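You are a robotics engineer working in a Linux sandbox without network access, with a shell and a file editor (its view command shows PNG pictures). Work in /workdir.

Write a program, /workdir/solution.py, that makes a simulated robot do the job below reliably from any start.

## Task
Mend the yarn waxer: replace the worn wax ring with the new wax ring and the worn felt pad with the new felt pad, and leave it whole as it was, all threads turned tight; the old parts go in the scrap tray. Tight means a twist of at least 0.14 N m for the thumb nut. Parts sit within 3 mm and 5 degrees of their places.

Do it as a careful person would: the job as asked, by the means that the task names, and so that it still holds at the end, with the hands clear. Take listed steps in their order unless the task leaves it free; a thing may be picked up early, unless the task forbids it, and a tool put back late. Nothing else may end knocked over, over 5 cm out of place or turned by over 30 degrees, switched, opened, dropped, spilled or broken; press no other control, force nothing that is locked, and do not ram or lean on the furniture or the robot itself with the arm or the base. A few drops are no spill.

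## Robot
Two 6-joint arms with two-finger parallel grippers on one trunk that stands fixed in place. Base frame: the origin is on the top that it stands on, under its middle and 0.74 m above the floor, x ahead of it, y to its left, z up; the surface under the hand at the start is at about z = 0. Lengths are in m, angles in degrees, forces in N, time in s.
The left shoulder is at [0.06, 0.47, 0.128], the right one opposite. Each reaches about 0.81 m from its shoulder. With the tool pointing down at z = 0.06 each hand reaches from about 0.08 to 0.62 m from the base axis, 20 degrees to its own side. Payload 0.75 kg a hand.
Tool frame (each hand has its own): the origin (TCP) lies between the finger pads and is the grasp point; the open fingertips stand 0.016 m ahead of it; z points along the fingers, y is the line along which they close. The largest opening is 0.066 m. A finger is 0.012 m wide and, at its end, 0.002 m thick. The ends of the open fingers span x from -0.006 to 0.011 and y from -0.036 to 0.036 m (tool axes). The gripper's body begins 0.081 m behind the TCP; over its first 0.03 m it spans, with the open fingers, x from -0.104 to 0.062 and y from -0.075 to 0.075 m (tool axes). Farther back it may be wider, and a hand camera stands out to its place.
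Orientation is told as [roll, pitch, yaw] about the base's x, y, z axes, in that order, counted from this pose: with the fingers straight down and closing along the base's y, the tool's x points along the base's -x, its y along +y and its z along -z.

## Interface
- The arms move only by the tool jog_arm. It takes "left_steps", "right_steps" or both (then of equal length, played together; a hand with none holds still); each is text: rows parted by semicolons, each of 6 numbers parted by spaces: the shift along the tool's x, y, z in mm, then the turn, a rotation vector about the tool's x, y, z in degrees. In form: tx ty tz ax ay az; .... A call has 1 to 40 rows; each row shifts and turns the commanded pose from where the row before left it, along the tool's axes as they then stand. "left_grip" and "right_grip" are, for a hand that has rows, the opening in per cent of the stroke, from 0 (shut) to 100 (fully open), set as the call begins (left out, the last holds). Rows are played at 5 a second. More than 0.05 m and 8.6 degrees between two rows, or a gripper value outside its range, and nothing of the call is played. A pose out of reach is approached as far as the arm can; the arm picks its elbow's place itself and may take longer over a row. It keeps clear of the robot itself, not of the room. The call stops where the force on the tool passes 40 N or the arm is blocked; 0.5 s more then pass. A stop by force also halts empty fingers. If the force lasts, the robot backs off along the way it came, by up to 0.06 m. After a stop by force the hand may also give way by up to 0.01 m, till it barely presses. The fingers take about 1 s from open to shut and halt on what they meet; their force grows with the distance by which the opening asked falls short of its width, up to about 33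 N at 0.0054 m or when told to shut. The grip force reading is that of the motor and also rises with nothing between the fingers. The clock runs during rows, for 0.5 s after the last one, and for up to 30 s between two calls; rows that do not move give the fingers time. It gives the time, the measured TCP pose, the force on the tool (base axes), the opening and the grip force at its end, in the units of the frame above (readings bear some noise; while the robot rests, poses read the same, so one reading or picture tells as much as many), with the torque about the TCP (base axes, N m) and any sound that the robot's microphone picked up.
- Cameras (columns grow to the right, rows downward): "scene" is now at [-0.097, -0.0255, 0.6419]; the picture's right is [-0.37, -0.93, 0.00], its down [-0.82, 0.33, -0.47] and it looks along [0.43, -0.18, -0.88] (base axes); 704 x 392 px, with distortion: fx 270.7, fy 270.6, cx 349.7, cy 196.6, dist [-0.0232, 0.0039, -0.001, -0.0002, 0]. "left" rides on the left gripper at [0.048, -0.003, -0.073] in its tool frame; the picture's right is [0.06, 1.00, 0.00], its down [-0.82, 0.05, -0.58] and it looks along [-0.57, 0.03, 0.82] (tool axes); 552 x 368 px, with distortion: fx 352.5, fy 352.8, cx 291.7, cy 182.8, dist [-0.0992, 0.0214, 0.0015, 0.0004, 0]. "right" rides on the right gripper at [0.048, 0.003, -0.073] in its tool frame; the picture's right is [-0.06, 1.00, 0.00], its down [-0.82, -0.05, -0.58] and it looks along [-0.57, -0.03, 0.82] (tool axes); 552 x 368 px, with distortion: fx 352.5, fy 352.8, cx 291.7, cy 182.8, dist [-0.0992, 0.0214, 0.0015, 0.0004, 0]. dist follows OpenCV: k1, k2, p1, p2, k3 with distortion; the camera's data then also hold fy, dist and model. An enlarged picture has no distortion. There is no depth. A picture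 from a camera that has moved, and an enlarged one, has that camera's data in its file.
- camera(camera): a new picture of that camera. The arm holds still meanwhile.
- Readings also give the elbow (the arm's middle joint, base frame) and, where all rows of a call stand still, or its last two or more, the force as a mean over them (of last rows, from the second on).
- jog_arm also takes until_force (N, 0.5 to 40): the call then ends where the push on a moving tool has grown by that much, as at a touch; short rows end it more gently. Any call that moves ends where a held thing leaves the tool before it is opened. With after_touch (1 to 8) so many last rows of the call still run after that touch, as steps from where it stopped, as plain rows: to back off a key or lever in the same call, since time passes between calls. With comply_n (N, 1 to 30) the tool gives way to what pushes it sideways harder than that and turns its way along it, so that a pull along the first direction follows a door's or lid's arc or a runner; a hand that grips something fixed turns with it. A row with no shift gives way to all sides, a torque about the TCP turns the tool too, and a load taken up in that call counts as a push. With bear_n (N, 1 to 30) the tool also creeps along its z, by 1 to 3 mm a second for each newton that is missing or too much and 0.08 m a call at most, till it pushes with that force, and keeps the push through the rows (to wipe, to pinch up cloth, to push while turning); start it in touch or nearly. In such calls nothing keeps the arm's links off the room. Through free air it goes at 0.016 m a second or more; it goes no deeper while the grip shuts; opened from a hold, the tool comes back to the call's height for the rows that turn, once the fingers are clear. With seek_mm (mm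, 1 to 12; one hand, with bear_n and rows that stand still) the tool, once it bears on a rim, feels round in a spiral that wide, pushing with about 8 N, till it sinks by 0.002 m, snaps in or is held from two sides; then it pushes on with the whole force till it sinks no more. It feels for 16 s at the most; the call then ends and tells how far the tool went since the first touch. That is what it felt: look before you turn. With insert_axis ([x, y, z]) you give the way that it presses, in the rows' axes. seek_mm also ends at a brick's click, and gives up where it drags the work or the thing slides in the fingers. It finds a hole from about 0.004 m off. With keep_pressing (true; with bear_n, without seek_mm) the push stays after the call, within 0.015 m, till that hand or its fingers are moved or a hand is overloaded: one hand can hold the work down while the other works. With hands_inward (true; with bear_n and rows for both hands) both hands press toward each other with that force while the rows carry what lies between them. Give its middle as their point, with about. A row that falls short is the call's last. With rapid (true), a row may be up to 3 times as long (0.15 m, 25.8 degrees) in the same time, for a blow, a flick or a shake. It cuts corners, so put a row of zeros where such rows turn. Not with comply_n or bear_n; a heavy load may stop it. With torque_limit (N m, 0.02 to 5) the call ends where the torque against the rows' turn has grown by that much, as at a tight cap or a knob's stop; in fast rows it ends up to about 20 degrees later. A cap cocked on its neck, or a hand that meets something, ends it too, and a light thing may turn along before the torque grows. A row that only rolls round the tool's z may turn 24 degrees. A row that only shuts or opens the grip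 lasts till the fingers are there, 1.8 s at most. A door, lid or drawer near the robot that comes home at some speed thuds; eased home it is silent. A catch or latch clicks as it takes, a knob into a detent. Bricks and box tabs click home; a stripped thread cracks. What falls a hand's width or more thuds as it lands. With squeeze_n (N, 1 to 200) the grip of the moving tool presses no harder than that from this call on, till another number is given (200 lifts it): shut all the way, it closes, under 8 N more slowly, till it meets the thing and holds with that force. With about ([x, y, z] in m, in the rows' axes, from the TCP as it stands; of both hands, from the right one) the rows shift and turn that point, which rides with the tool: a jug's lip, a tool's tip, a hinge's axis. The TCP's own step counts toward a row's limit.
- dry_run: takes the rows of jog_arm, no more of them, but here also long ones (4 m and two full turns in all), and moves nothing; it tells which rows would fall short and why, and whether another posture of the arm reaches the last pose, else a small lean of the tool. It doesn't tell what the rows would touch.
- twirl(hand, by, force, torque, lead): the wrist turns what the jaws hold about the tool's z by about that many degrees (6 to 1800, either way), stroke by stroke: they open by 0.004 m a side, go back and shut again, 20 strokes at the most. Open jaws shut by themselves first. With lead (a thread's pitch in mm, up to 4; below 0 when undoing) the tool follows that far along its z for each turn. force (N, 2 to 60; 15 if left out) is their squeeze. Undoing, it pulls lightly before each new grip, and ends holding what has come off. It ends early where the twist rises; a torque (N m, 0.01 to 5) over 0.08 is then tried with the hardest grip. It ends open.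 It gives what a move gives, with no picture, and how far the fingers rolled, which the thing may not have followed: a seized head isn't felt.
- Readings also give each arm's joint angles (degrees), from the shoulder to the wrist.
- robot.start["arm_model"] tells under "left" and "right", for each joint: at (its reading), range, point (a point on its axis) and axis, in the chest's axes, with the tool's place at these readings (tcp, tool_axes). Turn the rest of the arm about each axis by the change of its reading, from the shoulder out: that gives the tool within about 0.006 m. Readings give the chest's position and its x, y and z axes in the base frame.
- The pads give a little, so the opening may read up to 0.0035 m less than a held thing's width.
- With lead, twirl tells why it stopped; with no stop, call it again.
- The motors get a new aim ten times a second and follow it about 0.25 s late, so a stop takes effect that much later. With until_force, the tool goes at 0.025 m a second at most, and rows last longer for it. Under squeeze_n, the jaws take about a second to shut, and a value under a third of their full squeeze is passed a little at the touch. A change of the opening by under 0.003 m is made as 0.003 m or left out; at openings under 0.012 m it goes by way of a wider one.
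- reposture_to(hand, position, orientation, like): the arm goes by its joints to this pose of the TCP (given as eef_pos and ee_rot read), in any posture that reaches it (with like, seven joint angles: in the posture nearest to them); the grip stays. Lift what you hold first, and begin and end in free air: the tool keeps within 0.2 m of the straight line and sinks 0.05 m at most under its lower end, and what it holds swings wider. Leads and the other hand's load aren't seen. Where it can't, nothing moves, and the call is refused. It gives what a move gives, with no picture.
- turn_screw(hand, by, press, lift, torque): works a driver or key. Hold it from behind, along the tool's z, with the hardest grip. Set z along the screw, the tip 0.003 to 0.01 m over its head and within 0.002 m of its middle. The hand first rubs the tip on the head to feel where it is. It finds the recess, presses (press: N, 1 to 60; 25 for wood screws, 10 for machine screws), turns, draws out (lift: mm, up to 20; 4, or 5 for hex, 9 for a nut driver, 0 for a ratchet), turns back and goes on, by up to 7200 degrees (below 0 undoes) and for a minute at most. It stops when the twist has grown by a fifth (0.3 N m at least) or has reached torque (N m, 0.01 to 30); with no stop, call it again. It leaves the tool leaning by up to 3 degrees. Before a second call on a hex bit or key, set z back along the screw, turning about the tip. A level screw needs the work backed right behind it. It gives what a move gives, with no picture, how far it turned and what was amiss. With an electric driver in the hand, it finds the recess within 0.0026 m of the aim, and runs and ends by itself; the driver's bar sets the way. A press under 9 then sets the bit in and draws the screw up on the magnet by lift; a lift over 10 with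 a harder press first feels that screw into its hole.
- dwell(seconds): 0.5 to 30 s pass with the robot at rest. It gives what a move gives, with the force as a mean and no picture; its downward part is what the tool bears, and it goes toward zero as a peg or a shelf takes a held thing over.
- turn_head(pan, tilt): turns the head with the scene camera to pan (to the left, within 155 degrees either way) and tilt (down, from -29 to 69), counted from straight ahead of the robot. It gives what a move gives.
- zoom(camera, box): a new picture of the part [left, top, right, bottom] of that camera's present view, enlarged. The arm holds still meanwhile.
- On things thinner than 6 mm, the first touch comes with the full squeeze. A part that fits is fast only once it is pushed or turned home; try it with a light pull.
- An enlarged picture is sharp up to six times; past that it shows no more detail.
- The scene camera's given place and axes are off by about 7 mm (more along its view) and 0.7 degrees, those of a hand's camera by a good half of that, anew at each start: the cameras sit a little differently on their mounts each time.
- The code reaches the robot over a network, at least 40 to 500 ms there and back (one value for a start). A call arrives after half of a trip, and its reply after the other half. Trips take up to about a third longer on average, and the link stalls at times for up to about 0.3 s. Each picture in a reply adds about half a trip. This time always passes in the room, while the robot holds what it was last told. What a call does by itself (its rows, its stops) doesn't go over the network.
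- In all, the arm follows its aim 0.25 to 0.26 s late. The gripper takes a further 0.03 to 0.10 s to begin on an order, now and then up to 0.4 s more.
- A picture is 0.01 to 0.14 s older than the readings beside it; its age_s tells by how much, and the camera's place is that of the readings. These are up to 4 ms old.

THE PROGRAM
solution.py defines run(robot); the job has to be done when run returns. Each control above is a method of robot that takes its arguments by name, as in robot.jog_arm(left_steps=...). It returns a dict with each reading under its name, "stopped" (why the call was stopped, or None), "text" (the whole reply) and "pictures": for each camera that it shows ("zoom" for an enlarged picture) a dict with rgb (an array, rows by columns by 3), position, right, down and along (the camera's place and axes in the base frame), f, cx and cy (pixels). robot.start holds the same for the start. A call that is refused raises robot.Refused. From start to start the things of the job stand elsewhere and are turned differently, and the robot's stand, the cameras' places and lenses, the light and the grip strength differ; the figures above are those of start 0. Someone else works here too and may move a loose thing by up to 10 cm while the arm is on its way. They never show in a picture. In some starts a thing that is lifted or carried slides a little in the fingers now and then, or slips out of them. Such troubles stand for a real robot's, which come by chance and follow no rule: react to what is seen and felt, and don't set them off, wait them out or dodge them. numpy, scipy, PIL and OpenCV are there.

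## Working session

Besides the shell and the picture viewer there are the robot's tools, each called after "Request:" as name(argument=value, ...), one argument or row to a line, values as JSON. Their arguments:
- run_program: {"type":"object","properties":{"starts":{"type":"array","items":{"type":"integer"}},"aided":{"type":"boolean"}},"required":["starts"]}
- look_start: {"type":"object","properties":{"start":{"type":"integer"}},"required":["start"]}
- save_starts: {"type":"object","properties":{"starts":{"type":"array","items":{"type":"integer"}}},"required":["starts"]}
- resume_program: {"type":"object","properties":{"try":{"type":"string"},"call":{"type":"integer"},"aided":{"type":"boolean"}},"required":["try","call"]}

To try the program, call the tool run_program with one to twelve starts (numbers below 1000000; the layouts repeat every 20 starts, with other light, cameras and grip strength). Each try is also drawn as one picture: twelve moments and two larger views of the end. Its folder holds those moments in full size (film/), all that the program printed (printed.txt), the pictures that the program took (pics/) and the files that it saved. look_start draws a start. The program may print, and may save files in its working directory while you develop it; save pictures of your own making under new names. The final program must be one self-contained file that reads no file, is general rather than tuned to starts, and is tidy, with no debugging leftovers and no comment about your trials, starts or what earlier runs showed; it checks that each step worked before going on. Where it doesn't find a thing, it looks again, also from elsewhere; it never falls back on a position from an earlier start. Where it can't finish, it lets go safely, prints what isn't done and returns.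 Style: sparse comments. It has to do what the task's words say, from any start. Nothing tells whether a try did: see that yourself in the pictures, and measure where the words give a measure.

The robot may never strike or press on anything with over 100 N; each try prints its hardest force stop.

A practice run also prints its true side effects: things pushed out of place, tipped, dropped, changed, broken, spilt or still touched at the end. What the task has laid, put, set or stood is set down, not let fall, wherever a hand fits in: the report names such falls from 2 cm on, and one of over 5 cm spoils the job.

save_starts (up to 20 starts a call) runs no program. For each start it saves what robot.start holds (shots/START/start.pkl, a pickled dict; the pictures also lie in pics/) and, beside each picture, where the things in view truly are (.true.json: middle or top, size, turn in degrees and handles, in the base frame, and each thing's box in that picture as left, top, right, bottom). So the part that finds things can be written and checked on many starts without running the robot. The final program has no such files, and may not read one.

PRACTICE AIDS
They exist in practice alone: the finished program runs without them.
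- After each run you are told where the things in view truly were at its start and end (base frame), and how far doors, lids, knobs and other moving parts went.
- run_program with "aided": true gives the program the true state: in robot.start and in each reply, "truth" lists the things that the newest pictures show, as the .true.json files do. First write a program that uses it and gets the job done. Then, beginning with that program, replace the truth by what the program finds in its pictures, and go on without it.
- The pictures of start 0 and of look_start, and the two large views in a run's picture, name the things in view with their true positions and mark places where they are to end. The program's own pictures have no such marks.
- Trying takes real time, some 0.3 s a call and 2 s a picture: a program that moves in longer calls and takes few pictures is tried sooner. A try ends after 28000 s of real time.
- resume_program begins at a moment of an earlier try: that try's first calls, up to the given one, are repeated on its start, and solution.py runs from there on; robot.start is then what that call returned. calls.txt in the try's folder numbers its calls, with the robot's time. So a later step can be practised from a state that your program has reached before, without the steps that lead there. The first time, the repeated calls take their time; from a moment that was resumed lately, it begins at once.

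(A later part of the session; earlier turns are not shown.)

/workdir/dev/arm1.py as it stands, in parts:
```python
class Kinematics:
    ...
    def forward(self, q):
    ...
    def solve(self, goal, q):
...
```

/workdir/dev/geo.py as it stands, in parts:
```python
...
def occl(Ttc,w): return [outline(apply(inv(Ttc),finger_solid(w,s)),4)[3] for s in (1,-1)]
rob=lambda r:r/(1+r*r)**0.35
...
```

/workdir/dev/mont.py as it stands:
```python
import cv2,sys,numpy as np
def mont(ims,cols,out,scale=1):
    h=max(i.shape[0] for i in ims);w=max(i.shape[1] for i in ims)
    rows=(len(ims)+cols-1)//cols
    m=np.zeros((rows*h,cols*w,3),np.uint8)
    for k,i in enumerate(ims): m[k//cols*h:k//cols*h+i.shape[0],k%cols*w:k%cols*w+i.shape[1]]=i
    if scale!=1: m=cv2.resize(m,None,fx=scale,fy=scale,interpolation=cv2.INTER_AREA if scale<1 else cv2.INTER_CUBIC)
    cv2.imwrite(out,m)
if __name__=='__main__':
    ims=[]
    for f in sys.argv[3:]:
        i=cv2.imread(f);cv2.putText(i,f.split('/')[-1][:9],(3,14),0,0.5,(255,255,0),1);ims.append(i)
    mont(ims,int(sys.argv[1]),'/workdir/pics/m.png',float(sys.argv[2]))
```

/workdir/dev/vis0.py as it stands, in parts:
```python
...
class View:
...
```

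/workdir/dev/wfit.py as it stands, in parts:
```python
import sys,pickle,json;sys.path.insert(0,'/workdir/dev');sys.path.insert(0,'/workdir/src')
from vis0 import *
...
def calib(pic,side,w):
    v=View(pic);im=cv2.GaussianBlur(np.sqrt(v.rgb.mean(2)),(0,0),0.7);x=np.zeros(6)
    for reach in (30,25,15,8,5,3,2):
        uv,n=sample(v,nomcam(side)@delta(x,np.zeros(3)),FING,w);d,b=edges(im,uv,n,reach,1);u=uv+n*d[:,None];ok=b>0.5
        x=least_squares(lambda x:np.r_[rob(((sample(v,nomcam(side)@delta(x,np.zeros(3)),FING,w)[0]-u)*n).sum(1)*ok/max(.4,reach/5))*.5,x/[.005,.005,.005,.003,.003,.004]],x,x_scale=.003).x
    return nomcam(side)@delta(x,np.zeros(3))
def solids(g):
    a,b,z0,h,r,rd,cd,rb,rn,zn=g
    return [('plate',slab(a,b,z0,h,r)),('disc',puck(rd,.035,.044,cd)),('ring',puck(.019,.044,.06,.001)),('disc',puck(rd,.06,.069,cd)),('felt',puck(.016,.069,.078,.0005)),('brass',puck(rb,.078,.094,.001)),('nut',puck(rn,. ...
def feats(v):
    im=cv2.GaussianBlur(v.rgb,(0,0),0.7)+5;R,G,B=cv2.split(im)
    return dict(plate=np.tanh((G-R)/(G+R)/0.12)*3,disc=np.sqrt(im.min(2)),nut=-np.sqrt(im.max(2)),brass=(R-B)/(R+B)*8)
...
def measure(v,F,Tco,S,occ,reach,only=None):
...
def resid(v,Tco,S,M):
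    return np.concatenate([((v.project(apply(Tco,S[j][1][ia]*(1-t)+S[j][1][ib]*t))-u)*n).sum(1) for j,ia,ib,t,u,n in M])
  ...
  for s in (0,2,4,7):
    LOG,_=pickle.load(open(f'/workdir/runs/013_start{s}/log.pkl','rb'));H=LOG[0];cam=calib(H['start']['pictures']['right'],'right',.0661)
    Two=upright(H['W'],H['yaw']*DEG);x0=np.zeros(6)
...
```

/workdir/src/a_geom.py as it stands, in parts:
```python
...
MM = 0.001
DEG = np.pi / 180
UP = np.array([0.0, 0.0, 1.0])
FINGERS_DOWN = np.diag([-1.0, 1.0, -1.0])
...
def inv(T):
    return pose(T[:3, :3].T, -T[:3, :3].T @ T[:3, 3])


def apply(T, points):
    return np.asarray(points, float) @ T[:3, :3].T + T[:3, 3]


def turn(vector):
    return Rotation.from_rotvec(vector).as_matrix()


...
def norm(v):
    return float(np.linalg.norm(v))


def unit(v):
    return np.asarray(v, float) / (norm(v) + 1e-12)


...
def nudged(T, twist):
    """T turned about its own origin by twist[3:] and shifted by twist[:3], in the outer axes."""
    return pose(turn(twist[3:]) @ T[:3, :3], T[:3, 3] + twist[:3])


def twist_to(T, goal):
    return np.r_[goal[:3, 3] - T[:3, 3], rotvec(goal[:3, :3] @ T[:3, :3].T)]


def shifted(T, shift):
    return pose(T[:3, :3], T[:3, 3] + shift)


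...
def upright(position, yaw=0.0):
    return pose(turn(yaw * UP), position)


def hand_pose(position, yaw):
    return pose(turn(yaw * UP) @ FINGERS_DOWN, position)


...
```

```bash
cd /workdir; cat > dev/f2.py <<'E'
import sys;sys.path.insert(0,'/workdir/dev')
from wfit import *
g=np.array([110,50,6,16,3,24,.7,17,14.7,115])/1000;S=solids(g);ALL=[]
for s in (0,2,4,7):
    LOG,_=pickle.load(open(f'/workdir/runs/013_start{s}/log.pkl','rb'));H=LOG[0];cam=calib(H['start']['pictures']['right'],'right',.0661)
    Two=upright(H['W'],H['yaw']*DEG);x0=np.zeros(6)
    for L in [LOG[18]]+LOG[1:]:
        v=View(L['pic']);F=feats(v);x=x0.copy();oc=occl(cam,L['w'])
        Tco=lambda x:inv(nudged(L['read'],x)@cam)@Two
        first=not x0.any()
        for reach in ((50,40,30) if first else ())+(15,10,6,4,3,2,2):
            M=measure(v,F,Tco(x),S,oc,reach,['plate'] if reach>6 else None)
            x=least_squares(lambda x:np.r_[rob(resid(v,Tco(x),S,M)/max(.4,reach/4)),(x-x0)/np.array([.01,.01,.01,.05,.05,.05])*(1 if first or reach<6 else 4)],x,x_scale=.003,max_nfev=5).x
        if first:x0=x.copy();continue
        L.update(v=v,F=F,x=x,cam=cam,Two=Two,oc=oc,s=s,kin=Kinematics(H['start'],'right'),M=M);ALL.append(L)
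def Tco(L,x):return inv(nudged(L['read'],x)@L['cam'])@L['Two']
def design(d):
    J=d['kin'].forward(d['q'])[1];p=d['read'][:3,3];R=d['read'][:3,:3]
    cols=[J];sig=[np.full(6,2*DEG)]
    B=np.zeros((6,3));B[0,0]=B[1,1]=1;B[:3,2]=np.cross(UP,p-d['Two'][:3,3]);B[5,2]=1
    cols.append(B);sig.append([.0004,.0004,.4*DEG])
    cols.append(np.block([[R,np.zeros((3,3))],[np.zeros((3,3)),R]]));sig.append([.0005]*3+[.3*DEG]*3)
    sh=np.array([.06,-.47,.128]);r=norm((p-sh)[:2])
    cols.append(J[:,[1,2]]*(r-.45)/.1);sig.append([.3*DEG]*2)
    cols.append(J*d['lag']/DEG);sig.append([LAGS*DEG]*6)
    return np.hstack(cols),np.concatenate(sig)
for LAGS in (1e-4,1e-4,1e-4,.3):
    n=23;N=10+4*n;A=np.zeros((N,N));b=np.zeros(N);SS=[solids(g+1e-5*e) for e in np.eye(10)];store=[]
    for L in ALL:
        M=L['M']=measure(L['v'],L['F'],Tco(L,L['x']),S,L['oc'],2)
        r=resid(L['v'],Tco(L,L['x']),S,M);w=1/(1+(r/.5)**2)
        Jx=np.array([(resid(L['v'],Tco(L,L['x']+1e-5*e),S,M)-r)/1e-5 for e in np.eye(6)]).T
        Jg=np.array([(resid(L['v'],Tco(L,L['x']),q,M)-r)/1e-5 for q in SS]).T
        D,sig=design(L);k=(0,2,4,7).index(L['s'])
        Jt=np.zeros((len(r),N));Jt[:,:10]=Jg;Jt[:,10+k*n:10+k*n+n]=Jx@D;r0=r-Jx@L['x']
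        Hs=np.linalg.inv(Jx.T*w@Jx+np.diag(np.array([.0002]*3+[.05*DEG]*3)**-2.));C=Jt.T*w@Jx
        A+=Jt.T*w@Jt-C@Hs@C.T;b+=Jt.T*w@r0-C@Hs@(Jx.T*w@r0);store.append((D,k,Jx,Jg,w,r))
    x=-np.linalg.solve(A+np.diag(np.r_[np.full(10,1e6),np.tile(sig**-2.,4)]),b);dg=x[:10];g=g+dg;S=solids(g);print(g*1000)
    RR=[]
    for L,(D,k,Jx,Jg,w,r) in zip(ALL,store):
        L['x']=L['x']-np.linalg.solve(Jx.T*w@Jx,Jx.T*w@(r+Jg@dg));RR.append((L['x']-D@x[10+k*n:10+k*n+n])*[1e3,1e3,1e3,57,57,57])
    RR=np.array(RR);print('rms',np.sqrt((RR**2).mean(0)),np.median(abs(RR),0))
    for k in range(4):y=x[10+k*n:10+k*n+n];print(np.degrees(y[:6]),y[6:8]*1e3,y[9:12]*1e3,np.degrees(y[12:15]),np.degrees(y[15:]))
    if LAGS<.1:R0=RR
for L,r in list(zip(ALL,R0))[:20]:print(L['tag'].ljust(24),L['x']*[1e3,1e3,1e3,57,57,57],r,np.degrees(L['lag']))
E
python3 dev/f2.py
```

```text
[109.62  49.64   5.47  17.31   3.79  24.09   0.73  16.88  14.79 114.82]
rms [0.53 0.62 0.57 0.15 0.13 0.08] [0.19 0.2  0.29 0.07 0.06 0.05]
[ 0.2  -1.13  0.28  2.43 -1.72 -1.41] [-0.86 -1.86] [-0.67 -0.05  0.47] [-0.34 -0.09 -0.03] [ 0.04  0.06  0.    0.    0.    0.   -0.    0.  ]
[ 0.91 -0.07 -0.15 -1.53 -0.91 -1.84] [-0.51 -0.62] [-1.04  0.3  -0.34] [-0.16  0.13 -0.04] [ 0.1  -0.04  0.    0.    0.    0.   -0.    0.  ]
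[-0.09  0.34 -0.23  0.    0.17  1.37] [-0.39 -0.86] [-1.15  0.42 -0.39] [ 0.19 -0.54  0.03] [ 0.13 -0.08  0.   -0.    0.   -0.    0.   -0.  ]
[ 0.24  0.61 -0.49 -3.18  1.63  1.72] [1.09 2.23] [-1.7  -0.05 -0.44] [-0.1   0.12  0.04] [ 0.09 -0.11  0.   -0.    0.   -0.   -0.   -0.  ]
[109.62  49.63   5.29  17.43   4.05  24.14   0.71  16.84  14.84 114.77]
rms [0.53 0.6  0.58 0.15 0.13 0.08] [0.2  0.18 0.25 0.05 0.06 0.04]
[ 0.2  -1.1   0.26  2.44 -1.71 -1.4 ] [-0.86 -1.88] [-0.75 -0.04  0.46] [-0.34 -0.08 -0.03] [ 0.05  0.05  0.    0.    0.    0.   -0.    0.  ]
[ 0.9  -0.08 -0.11 -1.51 -0.95 -1.83] [-0.51 -0.62] [-1.16  0.32 -0.31] [-0.14  0.16 -0.04] [ 0.12 -0.05  0.    0.    0.    0.   -0.    0.  ]
[-0.1   0.3  -0.16  0.02  0.11  1.36] [-0.36 -0.79] [-1.25  0.44 -0.37] [ 0.2  -0.51  0.03] [ 0.13 -0.07  0.   -0.    0.   -0.    0.   -0.  ]
[ 0.25  0.6  -0.47 -3.18  1.62  1.73] [1.09 2.25] [-1.75 -0.01 -0.44] [-0.08  0.13  0.04] [ 0.09 -0.11  0.   -0.    0.   -0.   -0.    0.  ]
[109.62  49.62   5.23  17.43   4.14  24.16   0.68  16.82  14.87 114.73]
rms [0.53 0.6  0.58 0.15 0.12 0.08] [0.19 0.15 0.23 0.05 0.05 0.04]
[ 0.19 -1.09  0.26  2.45 -1.71 -1.39] [-0.86 -1.88] [-0.82 -0.02  0.43] [-0.33 -0.07 -0.03] [ 0.06  0.05  0.    0.    0.    0.   -0.    0.  ]
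[ 0.91 -0.09 -0.09 -1.51 -0.97 -1.81] [-0.52 -0.63] [-1.23  0.33 -0.3 ] [-0.14  0.18 -0.04] [ 0.12 -0.05  0.    0.    0.    0.   -0.    0.  ]
[-0.1   0.28 -0.13  0.02  0.09  1.37] [-0.34 -0.76] [-1.3   0.45 -0.35] [ 0.21 -0.49  0.03] [ 0.13 -0.07  0.   -0.    0.   -0.    0.   -0.  ]
[ 0.25  0.61 -0.46 -3.18  1.61  1.73] [1.08 2.23] [-1.78  0.04 -0.45] [-0.06  0.13  0.04] [ 0.08 -0.11  0.   -0.    0.   -0.   -0.    0.  ]
[109.82  49.71   5.06  17.35   4.21  24.2    0.62  16.83  14.91 114.8 ]
rms [0.5  0.54 0.56 0.14 0.12 0.08] [0.19 0.17 0.22 0.05 0.05 0.04]
[ 0.12 -1.09  0.22  2.09 -1.49 -1.4 ] [-0.72 -1.56] [-0.96  0.16  0.59] [-0.26 -0.24 -0.03] [0.08 0.02 0.17 0.05 0.07 1.06 0.1  0.13]
[ 0.88 -0.1  -0.13 -1.58 -0.84 -1.81] [-0.42 -0.49] [-1.28  0.36 -0.16] [-0.1   0.12 -0.04] [ 0.14 -0.09  0.04  0.04  0.03  0.46 -0.01 -0.01]
[-0.09  0.29 -0.18  0.03  0.11  1.44] [-0.41 -0.93] [-1.25  0.49 -0.42] [ 0.22 -0.47  0.03] [ 0.17 -0.12  0.08 -0.02  0.01 -0.01  0.02  0.03]
[ 0.29  0.7  -0.61 -3.06  1.63  1.8 ] [0.93 1.89] [-1.67  0.02 -0.45] [-0.08  0.18  0.04] [ 0.13 -0.15  0.06 -0.01  0.01 -0.53 -0.06  0.06]
(60, 0.04, 0, 0.18)      [-8.37  5.99  6.72  3.61  1.64  0.74] [ 0.15 -0.34  0.29  0.13  0.04  0.04] [-0.16 -0.88  0.04  0.49  0.06 -0.22]
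(60, 0.04, 0.03, 0.18)   [-9.    5.78  7.27  3.48  1.86  0.73] [-0.02 -0.22  0.72  0.11  0.04 -0.  ] [-0.22  0.2  -0.7   0.49  0.39 -0.18]
(60, 0.04, 0, 0.18)      [-8.48  6.27  6.6   3.57  1.64  0.71] [ 0.07 -0.09  0.19  0.1   0.05  0.03] [-0.15 -0.68 -0.39  0.47  0.19 -0.5 ]
(60, 0.04, -0.03, 0.18)  [-7.72  6.27  6.26  3.61  1.35  0.66] [ 0.36 -0.29 -0.13  0.04  0.   -0.02] [-0.13 -0.71 -0.26  0.44  0.13 -0.48]
(60, 0.04, 0, 0.18)      [-8.21  6.34  6.89  3.59  1.63  0.71] [0.35 0.06 0.43 0.11 0.06 0.  ] [-0.01  0.02 -0.59  0.47  0.3  -0.07]
(60, 0.04, 0, 0.15)      [-8.42  6.66  6.37  3.57  1.58  0.63] [-0.08  0.11 -0.16  0.1   0.05  0.1 ] [-0.11  0.55  0.06  0.48 -0.18 -0.3 ]
(60, 0.04, 0, 0.18)      [-8.51  6.16  6.86  3.58  1.65  0.72] [ 0.03 -0.19  0.48  0.1   0.06  0.05] [-0.14 -0.41 -1.07  0.48  0.6  -0.29]
(60, 0.01, 0, 0.18)      [-8.47  6.2   6.55  3.49  1.5   0.74] [-0.15 -0.07 -0.3   0.02 -0.07 -0.09] [-0.2   0.39 -0.8   0.41  0.45 -0.43]
(60, 0.04, 0, 0.18)      [-8.4   6.12  6.95  3.61  1.63  0.68] [ 0.11 -0.24  0.54  0.13  0.05 -0.02] [ 0.09 -0.92  0.07  0.48 -0.04 -0.06]
(60, 0.1, 0, 0.18)       [-9.08  6.1   6.5   3.47  1.58  0.61] [ 0.02 -0.15  0.79 -0.04 -0.03  0.03] [ 0.06 -0.55 -0.03  0.41 -0.   -0.21]
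(60, 0.04, 0, 0.18)      [-8.39  6.15  6.88  3.57  1.6   0.77] [ 0.2  -0.11  0.41  0.09  0.03  0.05] [-0.18  0.55 -0.89  0.41  0.38 -0.43]
(60, 0.1, 0, 0.1)        [-8.21  7.83  5.2   3.45  1.51  0.25] [-0.13  0.63 -0.39 -0.01  0.07  0.26] [ 0.08 -0.77  0.34  0.54 -0.27 -0.23]
(60, 0.1, 0, 0.15)       [-8.9   7.02  5.95  3.45  1.54  0.35] [-0.19  0.36  0.34 -0.05 -0.04  0.02] [ 0.07 -0.74 -0.63  0.45  0.38 -0.15]
(60, 0, 0, 0.15)         [-8.12  6.71  6.03  3.5   1.5   0.59] [-0.15  0.06 -0.91  0.04 -0.03 -0.06] [ 0.05  0.48 -0.66  0.43  0.33 -0.22]
(20, 0, 0, 0.15)         [-7.36  6.05  6.3   3.47  1.53  0.45] [ 0.27 -0.21 -0.63 -0.1   0.19 -0.2 ] [ 0.03  0.2  -0.35  0.5   0.05  0.16]
(-20, 0, 0, 0.15)        [-7.02  5.12  6.84  3.44  1.6   0.71] [ 0.57 -0.63  0.02 -0.07  0.48  0.07] [ 0.01 -0.01 -0.18  0.52 -0.19  0.23]
(100, 0, 0, 0.15)        [-9.33  6.81  6.11  3.6   1.56  0.64] [-0.82  0.07 -0.79  0.35 -0.06 -0.01] [ 0.03 -0.04 -0.09  0.44 -0.18 -0.43]
(100, 0.12, 0, 0.16)     [-7.63  6.51  5.36  3.66  1.    0.41] [ 0.2  -0.69 -0.38  0.18  0.04 -0.03] [-0.18 -0.78  0.38  0.41 -0.19 -0.28]
(100, 0.2, 0, 0.1)       [-5.64  7.94  4.61  3.38  0.27 -0.08] [ 0.01 -0.07 -0.33 -0.09  0.16  0.01] [ 0.13 -0.55  0.25  0.22 -0.11  0.13]
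(100, 0.2, 0, 0.2)       [-5.74  5.42  5.04  3.65  0.46  0.66] [ 1.62 -1.96  0.1   0.02  0.17 -0.  ] [-0.05 -0.34 -0.75  0.1   0.39  0.14]
```

```bash
cd /workdir; cat > src/b_arm.py <<'E'
JOINTS = [0, 1, 3, 4, 5, 6]


class Kinematics:
    def __init__(self, start, side):
        model, chest = start["arm_model"][side], np.array(start["chest position"])
        self.home = np.radians(model["at"])[JOINTS]
        self.limits = np.radians(model["range"])[JOINTS]
        self.points = np.array(model["point"])[JOINTS] + chest
        self.axes = np.array([unit(model["axis"][j]) for j in JOINTS])
        R = Rotation.from_matrix(np.array(model["tool_axes"]).T).as_matrix()
        self.tool = pose(R, model["tcp"] + chest)
        self.shoulder = self.points[1]

    def forward(self, q):
        """The tool's pose and its Jacobian."""
        T, axes, points = np.eye(4), [], []
        for axis, point, R in zip(self.axes, self.points, turn(self.axes * (q - self.home)[:, None])):
            axes.append(T[:3, :3] @ axis)
            points.append(apply(T, point))
            T = T @ pose(R, point - R @ point)
        T = T @ self.tool
        return T, np.vstack([np.cross(axes, T[:3, 3] - points).T, np.transpose(axes)])

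    def solve(self, goal, q):
        q = np.array(q, float)
        for _ in range(40):
            T, J = self.forward(q)
            step = np.linalg.solve(J.T @ J + 1e-6 * np.eye(6), J.T @ twist_to(T, goal))
            size = abs(step).max()
            q += step * min(1.0, 0.3 / (size + 1e-12))
            if size < 1e-6:
                break
        return q


class Arm:
    """An arm whose readings are off by joint offsets and whose joints stick within a band round their aim."""
    STROKE = 0.0661
    LEVERS = np.array([0.45, 0.45, 0.35, 0.2, 0.2, 0.02])

    def __init__(self, robot, side, error):
        self.robot, self.side, self.error = robot, side, error
        self.chain = Kinematics(robot.start, side)
        self.note(robot.start)
        self.aim, self.lag = self.read, np.zeros(6)
        self.bands = np.array([[-0.2, -1.0, -0.42, -0.3, -0.3, -0.2], [0.15, 0.2, 0.45, 0.3, 0.15, 0.2]]) * DEG

    def note(self, reply):
        R = Rotation.from_euler("xyz", reply[self.side + "_ee_rot"], degrees=True).as_matrix()
        self.read = pose(R @ FINGERS_DOWN, reply[self.side + "_eef_pos"])
        self.q = self.chain.solve(self.read, np.radians(reply[self.side + "_joint angles"])[JOINTS])
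        self.width = reply[self.side + "_gripper_width"]
        self.force = np.array(reply[self.side + "_ft_force"])
        self.torque = np.array(reply[self.side + "_wrist_torque"])

    @property
    def pose(self):
        """Where the hand truly is."""
        return self.chain.forward(self.q + self.error[:6])[0] @ nudged(np.eye(4), self.error[6:])

    def joints_for(self, goal):
        return self.chain.solve(goal @ inv(nudged(np.eye(4), self.error[6:])), self.q) - self.error[:6]

    def command(self, aim, step=0.03, spin=7 * DEG, rest=0, opening=None, **options):
        """Moves the commanded pose straight to aim, and returns why it stopped short, if it did."""
        twist = twist_to(self.aim, aim)
        count = int(np.clip(np.ceil(max(norm(twist[:3]) / step, norm(twist[3:]) / spin)), 1, 40 - rest))
        rows, T = [], self.aim
        for _ in range(count):
            rows.append(np.r_[twist[:3] @ T[:3, :3] / MM, twist[3:] @ T[:3, :3] / DEG] / count)
            T = nudged(T, twist / count)
        rows += [np.zeros(6)] * rest
        options[self.side + "_steps"] = "; ".join(" ".join("%.4f" % v for v in row) for row in rows)
        if opening is not None:
            options[self.side + "_grip"] = float(np.clip(100 * opening / self.STROKE, 0, 100))
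        reply = self.robot.jog_arm(**options)
        self.note(reply)
        self.aim = self.read if "commanded pose is now" in (reply["stopped"] or "") else aim
        self.lag = self.chain.solve(self.aim, self.q) - self.q
        return reply["stopped"]

    def move(self, goal, free=True, **options):
        """Heads for goal, with each joint's aim led by as much as that joint last trailed going that way."""
        q, before = self.joints_for(goal), self.q
        way = (q - before) * self.LEVERS
        lead = np.where(way > 0.15 * MM, self.bands[1], np.where(way < -0.15 * MM, self.bands[0], self.lag))
        stopped = self.command(self.chain.forward(q + lead)[0], **options)
        if free and not stopped:
            went, left = (self.q - before) * self.LEVERS, (q - self.q) * self.LEVERS
            for band, sign in zip(self.bands, (-1, 1)):
                seen = (sign * way > 0.15 * MM) & ((sign * went > 0.15 * MM) | (sign * left > 0))
                band[seen] = self.lag[seen]
        return stopped

    def settle(self, goal, within=0.4 * MM, tries=8):
        for _ in range(tries):
            miss = twist_to(self.pose, goal)
            if norm(miss[:3]) < within and norm(miss[3:]) < within / 0.05:
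                break
            self.move(goal)
E
cat > dev/t_servo.py <<'E'
import pickle
def run(robot):
    s=robot.start
    w=[x for x in s['truth'] if x['name']=='yarn waxer'][0]
    W=np.array(w['centre']);W[2]=0
    a=Arm(robot,'right',np.zeros(12));l=Arm(robot,'left',np.zeros(12))
    l.move(hand_pose([0.25,0.42,0.22],0))
    LOG=[];rng=np.random.default_rng(0)
    def go(tag,G,n,**k):
        for i in range(n):
            q0=a.q.copy();qg=a.joints_for(G)
            a.move(G,**k);LOG.append(dict(tag=tag,i=i,miss=twist_to(G,a.pose),q0=q0,qg=qg,q=a.q.copy(),lag=a.lag.copy(),f=a.force))
    for rep in range(2):
      for P,yaw in ((W+[0,0,.14],40),(np.array([0.2,-0.22,0.1]),0),(np.array([0.3,-0.05,0.14]),60)):
        G=hand_pose(P+np.r_[rng.normal(size=2)*.01,0.045],yaw*DEG)
        go('travel',G,1)
        go('down',shifted(G,-0.02*UP),5,step=.01)
        go('down2',shifted(G,-0.045*UP),3,step=.005)
        go('up',G,1)
    pickle.dump(LOG,open('log.pkl','wb'))
E
cat src/a_geom.py src/b_arm.py dev/t_servo.py > solution.py
```

```text
(no output)
```

Request:
run_program(
  starts=[0,13],
  aided=true,
)

```text
start 0: the program ran to its end; ended at 71 s after 61 calls; force stops 0; side effects: none; picture: runs/014_start0/film.png
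truly, at the start (base frame, m): yarn waxer middle [0.232, -0.053, 0.054], turned -66.0 degrees; porcelain disc middle [0.232, -0.053, 0.039], turned -66.0 degrees; wax ring middle [0.263, 0.159, 0.02], turned 143.0 degrees; porcelain disc middle [0.232, -0.053, 0.064], turned -66.0 degrees; felt pad middle [0.18, 0.205, 0.017], turned -45.0 degrees; brass weight middle [0.232, -0.053, 0.086], turned -66.0 degrees; thumb nut middle [0.232, -0.053, 0.105], turned -66.0 degrees; scrap tray top [0.344, -0.312, 0.004], turned -83.0 degrees; scrap tray middle [0.344, -0.312, 0.011], turned -83.0 degrees; waxer parts board middle [0.288, 0.201, 0.006], turned -84.0 degrees; leaflet middle [0.552, -0.024, 0.133], turned -87.0 degrees
truly, at the end (base frame, m): yarn waxer middle [0.232, -0.053, 0.054], turned -66.0 degrees; porcelain disc middle [0.232, -0.053, 0.039], turned -66.0 degrees; wax ring middle [0.263, 0.159, 0.02], turned 143.0 degrees; porcelain disc middle [0.232, -0.053, 0.064], turned -66.0 degrees; felt pad middle [0.18, 0.205, 0.017], turned -45.0 degrees; brass weight middle [0.232, -0.053, 0.086], turned -66.0 degrees; thumb nut middle [0.232, -0.053, 0.105], turned -66.0 degrees; scrap tray top [0.344, -0.312, 0.004], turned -83.0 degrees; leaflet middle [0.552, -0.024, 0.133], turned -87.0 degrees; waxer parts board middle [0.288, 0.201, 0.006], turned -84.0 degrees; scrap tray middle [0.344, -0.312, 0.011], turned -83.0 degrees

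start 13: the program ran to its end; ended at 74 s after 61 calls; force stops 0; side effects: none; picture: runs/014_start13/film.png
truly, at the start (base frame, m): yarn waxer middle [0.349, -0.011, 0.054], turned -97.0 degrees; porcelain disc middle [0.349, -0.011, 0.039], turned -97.0 degrees; wax ring middle [0.229, 0.171, 0.017], turned 132.0 degrees; porcelain disc middle [0.349, -0.011, 0.064], turned -97.0 degrees; felt pad middle [0.245, 0.281, 0.017], turned -46.0 degrees; brass weight middle [0.349, -0.011, 0.086], turned -97.0 degrees; thumb nut middle [0.349, -0.011, 0.105], turned -97.0 degrees; worn wax ring middle [0.349, -0.011, 0.052], turned -97.0 degrees; worn felt pad middle [0.349, -0.011, 0.073], turned -97.0 degrees; scrap tray top [0.315, -0.289, 0.004], turned -96.0 degrees; waxer parts board middle [0.345, 0.255, 0.006], turned -90.0 degrees; leaflet middle [0.557, -0.103, 0.133], turned -81.0 degrees; scrap tray middle [0.315, -0.289, 0.011], turned -96.0 degrees
truly, at the end (base frame, m): yarn waxer middle [0.349, -0.011, 0.054], turned -97.0 degrees; porcelain disc middle [0.349, -0.011, 0.039], turned -97.0 degrees; wax ring middle [0.229, 0.171, 0.017], turned 132.0 degrees; porcelain disc middle [0.349, -0.011, 0.064], turned -97.0 degrees; felt pad middle [0.245, 0.281, 0.017], turned -46.0 degrees; brass weight middle [0.349, -0.011, 0.086], turned -97.0 degrees; thumb nut middle [0.349, -0.011, 0.105], turned -97.0 degrees; worn wax ring middle [0.349, -0.011, 0.052], turned -97.0 degrees; worn felt pad middle [0.349, -0.011, 0.073], turned -97.0 degrees; scrap tray top [0.315, -0.289, 0.004], turned -96.0 degrees; leaflet middle [0.557, -0.103, 0.133], turned -81.0 degrees; waxer parts board middle [0.345, 0.255, 0.006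], turned -90.0 degrees; scrap tray middle [0.315, -0.289, 0.011], turned -96.0 degrees
```

```bash
cd /workdir; cat > dev/s1.py <<'E'
import pickle,sys,numpy as np
np.set_printoptions(precision=2,suppress=True,linewidth=200,floatmode='fixed',sign=' ')
L=pickle.load(open(sys.argv[1],'rb'))
for d in L[:int(sys.argv[2])]:
    print(d['tag'][:6].ljust(6),d['miss'][:3]*1000,'want',np.degrees(d['qg']-d['q0'])[:5],'err',np.degrees(d['q']-d['qg'])[:5],'lag',np.degrees(d['lag'])[:5])
E
python3 dev/s1.py runs/014_start0/log.pkl 30
```

```text
travel [-0.56  0.42 -0.10] want [27.48 14.08 -8.92 -0.08 -5.88] err [ 0.38  0.21 -0.29 -0.67  0.32] lag [-0.23 -0.01 -0.13  0.37 -0.62]
down   [ 0.14  0.22  1.00] want [-0.38  0.05  3.72  0.67 -4.01] err [ 0.11 -0.19  0.09 -0.27 -0.21] lag [-0.31  0.18  0.36  0.57 -0.40]
down   [ 0.54  0.02  0.80] want [-0.11  0.19 -0.09  0.27  0.21] err [-0.10 -0.16  0.09  0.09 -0.20] lag [-0.21  0.34 -0.22  0.49  0.35]
down   [ 0.34 -0.58 -0.80] want [ 0.10  0.16 -0.09 -0.09  0.20] err [-0.07  0.09  0.01  0.00  0.12] lag [-0.16  0.25 -0.23  0.36  0.23]
down   [ 0.74 -0.48 -0.90] want [ 0.07 -0.09 -0.01 -0.00 -0.12] err [-0.09  0.08  0.05 -0.04  0.00] lag [-0.07 -1.08 -0.28  0.41 -0.41]
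down   [ 1.04 -0.48 -0.60] want [ 0.09 -0.08 -0.05  0.04 -0.00] err [-0.03  0.10 -0.04 -0.27  0.07] lag [-0.04 -1.18 -0.19  0.75 -0.48]
down2  [-0.06  0.62 -0.30] want [ 0.03  0.58  3.83  0.27 -4.54] err [-0.00  0.09 -0.07  0.09 -0.06] lag [-0.04  0.16  0.43  0.66 -0.35]
down2  [-0.76 -0.98 -0.60] want [ 0.00 -0.09  0.07 -0.09  0.06] err [ 0.02  0.15 -0.12  0.05  0.50] lag [-0.06 -1.34  0.55  0.31 -0.27]
down2  [ 0.34 -1.28 -0.10] want [-0.02 -0.15  0.12 -0.05 -0.50] err [ 0.02 -0.11  0.18 -0.27  0.06] lag [-0.07 -1.23  0.36  0.58 -0.41]
up     [-1.86 -0.48 -1.30] want [-0.02 -0.84 -7.40  0.27  8.10] err [ 0.14 -0.20  0.55  0.13 -0.31] lag [-0.21 -1.03 -0.74  0.53  0.04]
travel [-0.90  1.45  2.80] want [ -7.76 -28.51  43.63  -0.11 -15.18] err [ 0.24 -0.36 -0.20  0.08  0.02] lag [-0.46 -0.67  0.56  0.50 -0.43]
down   [ 0.20 -0.75  0.50] want [-0.24  1.65  2.91 -0.08 -4.03] err [-0.19 -0.39  0.31  0.12 -0.31] lag [-0.27  0.55  0.26  0.38 -0.12]
down   [ 1.20  0.95  1.00] want [ 0.19  0.39 -0.31 -0.12  0.31] err [-0.18  0.08 -0.29  0.11  0.04] lag [ 0.14  0.47 -0.45  0.27  0.00]
down   [ 1.10  0.05  1.80] want [ 0.18 -0.08  0.29 -0.11 -0.04] err [-0.13 -0.19 -0.17 -0.08  0.09] lag [ 0.27 -0.48  0.42  0.34 -0.08]
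down   [-1.20 -0.85 -0.30] want [ 0.13  0.19  0.17  0.08 -0.09] err [ 0.19 -0.11  0.18 -0.11  0.11] lag [ 0.08  0.59  0.24  0.64 -0.23]
down   [-0.20 -0.35 -0.60] want [-0.19  0.11 -0.18  0.11 -0.11] err [ 0.07  0.08  0.04 -0.11  0.05] lag [-0.34  0.51 -0.49  0.74 -0.28]
down2  [ 0.60 -0.25 -0.20] want [-0.07  1.94  3.04  0.11 -5.15] err [-0.31 -0.01  0.06  0.31 -0.12] lag [-0.03  0.52  0.19  0.44 -0.17]
down2  [ 0.20 -0.35 -0.90] want [ 0.31  0.01 -0.06 -0.31  0.12] err [-0.03  0.10  0.08 -0.06 -0.10] lag [ 0.11  0.42 -0.58  0.40  0.10]
down2  [-0.20  0.15  0.80] want [ 0.03 -0.10 -0.08  0.06  0.10] err [ 0.10 -0.24  0.09 -0.08 -0.12] lag [ 0.01 -0.24 -0.67  0.52  0.22]
up     [-1.20  0.05 -1.00] want [-0.10 -3.08 -5.88  0.08  9.23] err [ 0.18 -0.10  0.30  0.05 -0.29] lag [-0.20 -0.14 -0.97  0.47  0.51]
travel [-2.44  1.98  0.30] want [  1.10  36.46 -56.41  -0.10  20.06] err [ 0.41  0.23 -0.42 -0.10  0.30] lag [-0.39  0.29 -0.55  0.50  0.21]
down   [-1.74  0.88 -0.30] want [-0.41 -0.27  4.32  0.10 -4.15] err [ 0.27  0.23 -0.31 -0.10  0.38] lag [-0.47 -0.36  0.50  0.56 -0.55]
down   [ 1.56 -1.02 -2.60] want [-0.27 -0.23  0.31  0.10 -0.38] err [-0.22  0.23  0.13  0.00 -0.06] lag [-0.25 -0.59  0.37  0.56 -0.49]
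down   [ 1.06 -0.92 -2.60] want [ 0.22 -0.23 -0.13 -0.00  0.06] err [-0.21  0.27  0.06  0.11  0.07] lag [-0.19 -0.86 -0.61  0.45  0.14]
down   [ 1.56  0.58 -0.60] want [ 0.21 -0.27 -0.06 -0.11 -0.07] err [-0.17  0.29 -0.36  0.10  0.07] lag [-0.02 -1.16 -0.25  0.40 -0.56]
down   [ 0.36  0.28 -0.40] want [ 0.17 -0.29  0.36 -0.10 -0.07] err [-0.02 -0.22  0.43 -0.01 -0.61] lag [-0.00 -0.93 -0.07  0.41  0.05]
down2  [ 0.36  0.28  2.40] want [ 0.02  0.58  3.77  0.01 -3.95] err [-0.02 -0.27 -0.03 -0.01 -0.11] lag [ 0.02  0.56 -0.04  0.41  0.16]
down2  [ 0.46  0.08 -1.90] want [ 0.02  0.27  0.03  0.01  0.11] err [-0.04  0.26 -0.06  0.00 -0.00] lag [ 0.06  0.30  0.02  0.41  0.15]
down2  [-0.14  0.08 -2.00] want [ 0.04 -0.26  0.06 -0.00  0.00] err [-0.02  0.27 -0.06  0.11  0.08] lag [ 0.02 -1.21  0.08  0.30  0.06]
up     [-2.44 -0.32 -1.30] want [ 0.02 -0.58 -8.05 -0.11  8.33] err [ 0.23 -0.20  0.57  0.00 -0.17] lag [-0.21 -1.01 -0.81  0.40  0.32]
```

```bash
cd /workdir; cat > dev/t_servo.py <<'E'
import pickle
def run(robot):
    s=robot.start
    a=Arm(robot,'right',np.zeros(12));l=Arm(robot,'left',np.zeros(12))
    l.move(hand_pose([0.25,0.42,0.22],0))
    LOG=[]
    a.move(hand_pose([0.25,-0.07,0.17],0.7));a.move(hand_pose([0.25,-0.07,0.15],0.7),step=.01)
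    q0=a.q+a.lag;c=np.zeros(6)
    def rec(tag):LOG.append(dict(tag=tag,c=c.copy(),q=a.q-q0,p=a.read[:3,3],f=a.force))
    rec('s')
    for k in range(3):
        a.note(robot.dwell(seconds=3));rec('dwell')
    for j in (0,1,2,4):
      for d in [1]*6+[-1]*12+[1]*6:
        c[j]+=d*(.2 if j==1 else .12)*DEG
        a.command(a.chain.forward(q0+c)[0]);rec(j)
    pickle.dump(LOG,open('log.pkl','wb'))
E
cat src/a_geom.py src/b_arm.py dev/t_servo.py > solution.py
```

```text
(no output)
```

Request:
run_program(
  starts=[0],
  aided=true,
)

```text
start 0: the program ran to its end; ended at 93 s after 102 calls; force stops 0; side effects: none; picture: runs/015_start0/film.png
truly, at the start (base frame, m): yarn waxer middle [0.232, -0.053, 0.054], turned -66.0 degrees; porcelain disc middle [0.232, -0.053, 0.039], turned -66.0 degrees; wax ring middle [0.263, 0.159, 0.02], turned 143.0 degrees; porcelain disc middle [0.232, -0.053, 0.064], turned -66.0 degrees; felt pad middle [0.18, 0.205, 0.017], turned -45.0 degrees; brass weight middle [0.232, -0.053, 0.086], turned -66.0 degrees; thumb nut middle [0.232, -0.053, 0.105], turned -66.0 degrees; scrap tray top [0.344, -0.312, 0.004], turned -83.0 degrees; scrap tray middle [0.344, -0.312, 0.011], turned -83.0 degrees; waxer parts board middle [0.288, 0.201, 0.006], turned -84.0 degrees; leaflet middle [0.552, -0.024, 0.133], turned -87.0 degrees
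truly, at the end (base frame, m): yarn waxer middle [0.232, -0.053, 0.054], turned -66.0 degrees; porcelain disc middle [0.232, -0.053, 0.039], turned -66.0 degrees; wax ring middle [0.263, 0.159, 0.02], turned 143.0 degrees; porcelain disc middle [0.232, -0.053, 0.064], turned -66.0 degrees; felt pad middle [0.18, 0.205, 0.017], turned -45.0 degrees; brass weight middle [0.232, -0.053, 0.086], turned -66.0 degrees; thumb nut middle [0.232, -0.053, 0.105], turned -66.0 degrees; worn felt pad middle [0.232, -0.053, 0.073], turned -66.0 degrees; scrap tray top [0.344, -0.312, 0.004], turned -83.0 degrees; scrap tray middle [0.344, -0.312, 0.011], turned -83.0 degrees; waxer parts board middle [0.288, 0.201, 0.006], turned -84.0 degrees; leaflet middle [0.552, -0.024, 0.133], turned -87.0 degrees
```

```bash
cd /workdir; cat > dev/s2.py <<'E'
import pickle,sys,numpy as np
np.set_printoptions(precision=2,suppress=True,linewidth=250,floatmode='fixed',sign=' ')
L=pickle.load(open(sys.argv[1],'rb'))
for d in L[:4]:print(d['tag'],np.degrees(d['q']),d['p']*1000)
for j in (0,1,2,4):
    M=[d for d in L if d['tag']==j]
    print('cmd',np.degrees([d['c'][j] for d in M]));print('q  ',np.degrees([d['q'][j] for d in M]))
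    o=2 if j!=2 else 1
    print('oth',np.degrees([d['q'][o] for d in M]))
E
python3 dev/s2.py runs/015_start0/log.pkl
```

```text
s [ 0.31 -0.50  0.10 -0.66 -0.20  0.46] [250.00 -70.90 148.30]
dwell [ 0.29 -0.45  0.23 -0.62 -0.30  0.43] [249.90 -71.10 147.20]
dwell [ 0.24 -0.38  0.29 -0.58 -0.35  0.37] [250.10 -71.30 146.30]
dwell [ 0.21 -0.35  0.31 -0.63 -0.26  0.35] [250.30 -71.80 146.00]
cmd [ 0.12  0.24  0.36  0.48  0.60  0.72  0.60  0.48  0.36  0.24  0.12  0.00 -0.12 -0.24 -0.36 -0.48 -0.60 -0.72 -0.60 -0.48 -0.36 -0.24 -0.12  0.00]
q   [ 0.21  0.21  0.33  0.42  0.52  0.64  0.65  0.65  0.65  0.57  0.39  0.28  0.18  0.06 -0.07 -0.22 -0.38 -0.49 -0.50 -0.50 -0.44 -0.40 -0.17 -0.10]
oth [ 0.32  0.34  0.27  0.34  0.22  0.26  0.27  0.27  0.25  0.25  0.26  0.23  0.10  0.18  0.09  0.07  0.10  0.05  0.09  0.09  0.10  0.07  0.14  0.15]
cmd [ 0.20  0.40  0.60  0.80  1.00  1.20  1.00  0.80  0.60  0.40  0.20  0.00 -0.20 -0.40 -0.60 -0.80 -1.00 -1.20 -1.00 -0.80 -0.60 -0.40 -0.20 -0.00]
q   [-0.00  0.06  0.14  0.36  0.58  0.68  0.77  0.78  0.81  0.81  0.76  0.78  0.79  0.76  0.53  0.51  0.26  0.06  0.03  0.00 -0.07 -0.07 -0.03 -0.05]
oth [ 0.12  0.09  0.16  0.15 -0.02  0.17  0.06  0.04  0.00  0.00  0.05  0.03 -0.01 -0.00  0.05  0.03 -0.02 -0.03 -0.02 -0.02  0.07  0.07  0.01  0.03]
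cmd [ 0.12  0.24  0.36  0.48  0.60  0.72  0.60  0.48  0.36  0.24  0.12  0.00 -0.12 -0.24 -0.36 -0.48 -0.60 -0.72 -0.60 -0.48 -0.36 -0.24 -0.12  0.00]
q   [ 0.06  0.03  0.05  0.28  0.24  0.42  0.49  0.50  0.49  0.41  0.42  0.38  0.34  0.01 -0.12 -0.18 -0.33 -0.71 -0.75 -0.75 -0.56 -0.57 -0.56 -0.60]
oth [-0.04 -0.01 -0.00 -0.07 -0.02  0.02  0.00  0.01  0.01  0.06  0.04  0.06  0.08 -0.00  0.03  0.06  0.07  0.11  0.13  0.13  0.08  0.12  0.13  0.18]
cmd [ 0.12  0.24  0.36  0.48  0.60  0.72  0.60  0.48  0.36  0.24  0.12  0.00 -0.12 -0.24 -0.36 -0.48 -0.60 -0.72 -0.60 -0.48 -0.36 -0.24 -0.12  0.00]
q   [-0.04 -0.07  0.19  0.17  0.27  0.27  0.36  0.50  0.61  0.38  0.33  0.32  0.32  0.12  0.14  0.14 -0.24 -0.23 -0.23 -0.22 -0.22 -0.25 -0.27 -0.30]
oth [-0.16 -0.12 -0.11 -0.10 -0.14 -0.07 -0.11 -0.14 -0.14 -0.16 -0.13 -0.13 -0.13 -0.13 -0.17 -0.20 -0.14 -0.16 -0.18 -0.20 -0.20 -0.16 -0.13 -0.09]
```

```bash
cd /workdir; python3 - <<'E'
import pickle,sys,cv2,numpy as np
sys.path.insert(0,'dev')
from mont import mont
ims=[]
for s,i in ((0,18),(2,19),(4,14),(7,20)):
    LOG,_=pickle.load(open(f'runs/013_start{s}/log.pkl','rb'))
    ims.append(LOG[i]['pic']['rgb'][...,::-1])
print({k:(v if k!='rgb' else v.shape) for k,v in LOG[3]['pic'].items()})
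mont(ims,2,'pics/m.png',1)
E
```

```text
{'position': array([ 0.1594, -0.2233,  0.2515]), 'right': array([-0.8354,  0.5497, -0.006 ]), 'down': array([0.4491, 0.6889, 0.569 ]), 'along': array([ 0.3168,  0.4726, -0.8223]), 'f': 352.5, 'cx': 291.7, 'cy': 182.8, 'fy': 352.8, 'dist': array([-0.0992,  0.0214,  0.0015,  0.0004,  0.    ]), 'model': 'radial', 'age_s': 0.044, 'rgb': (368, 552, 3)}
```

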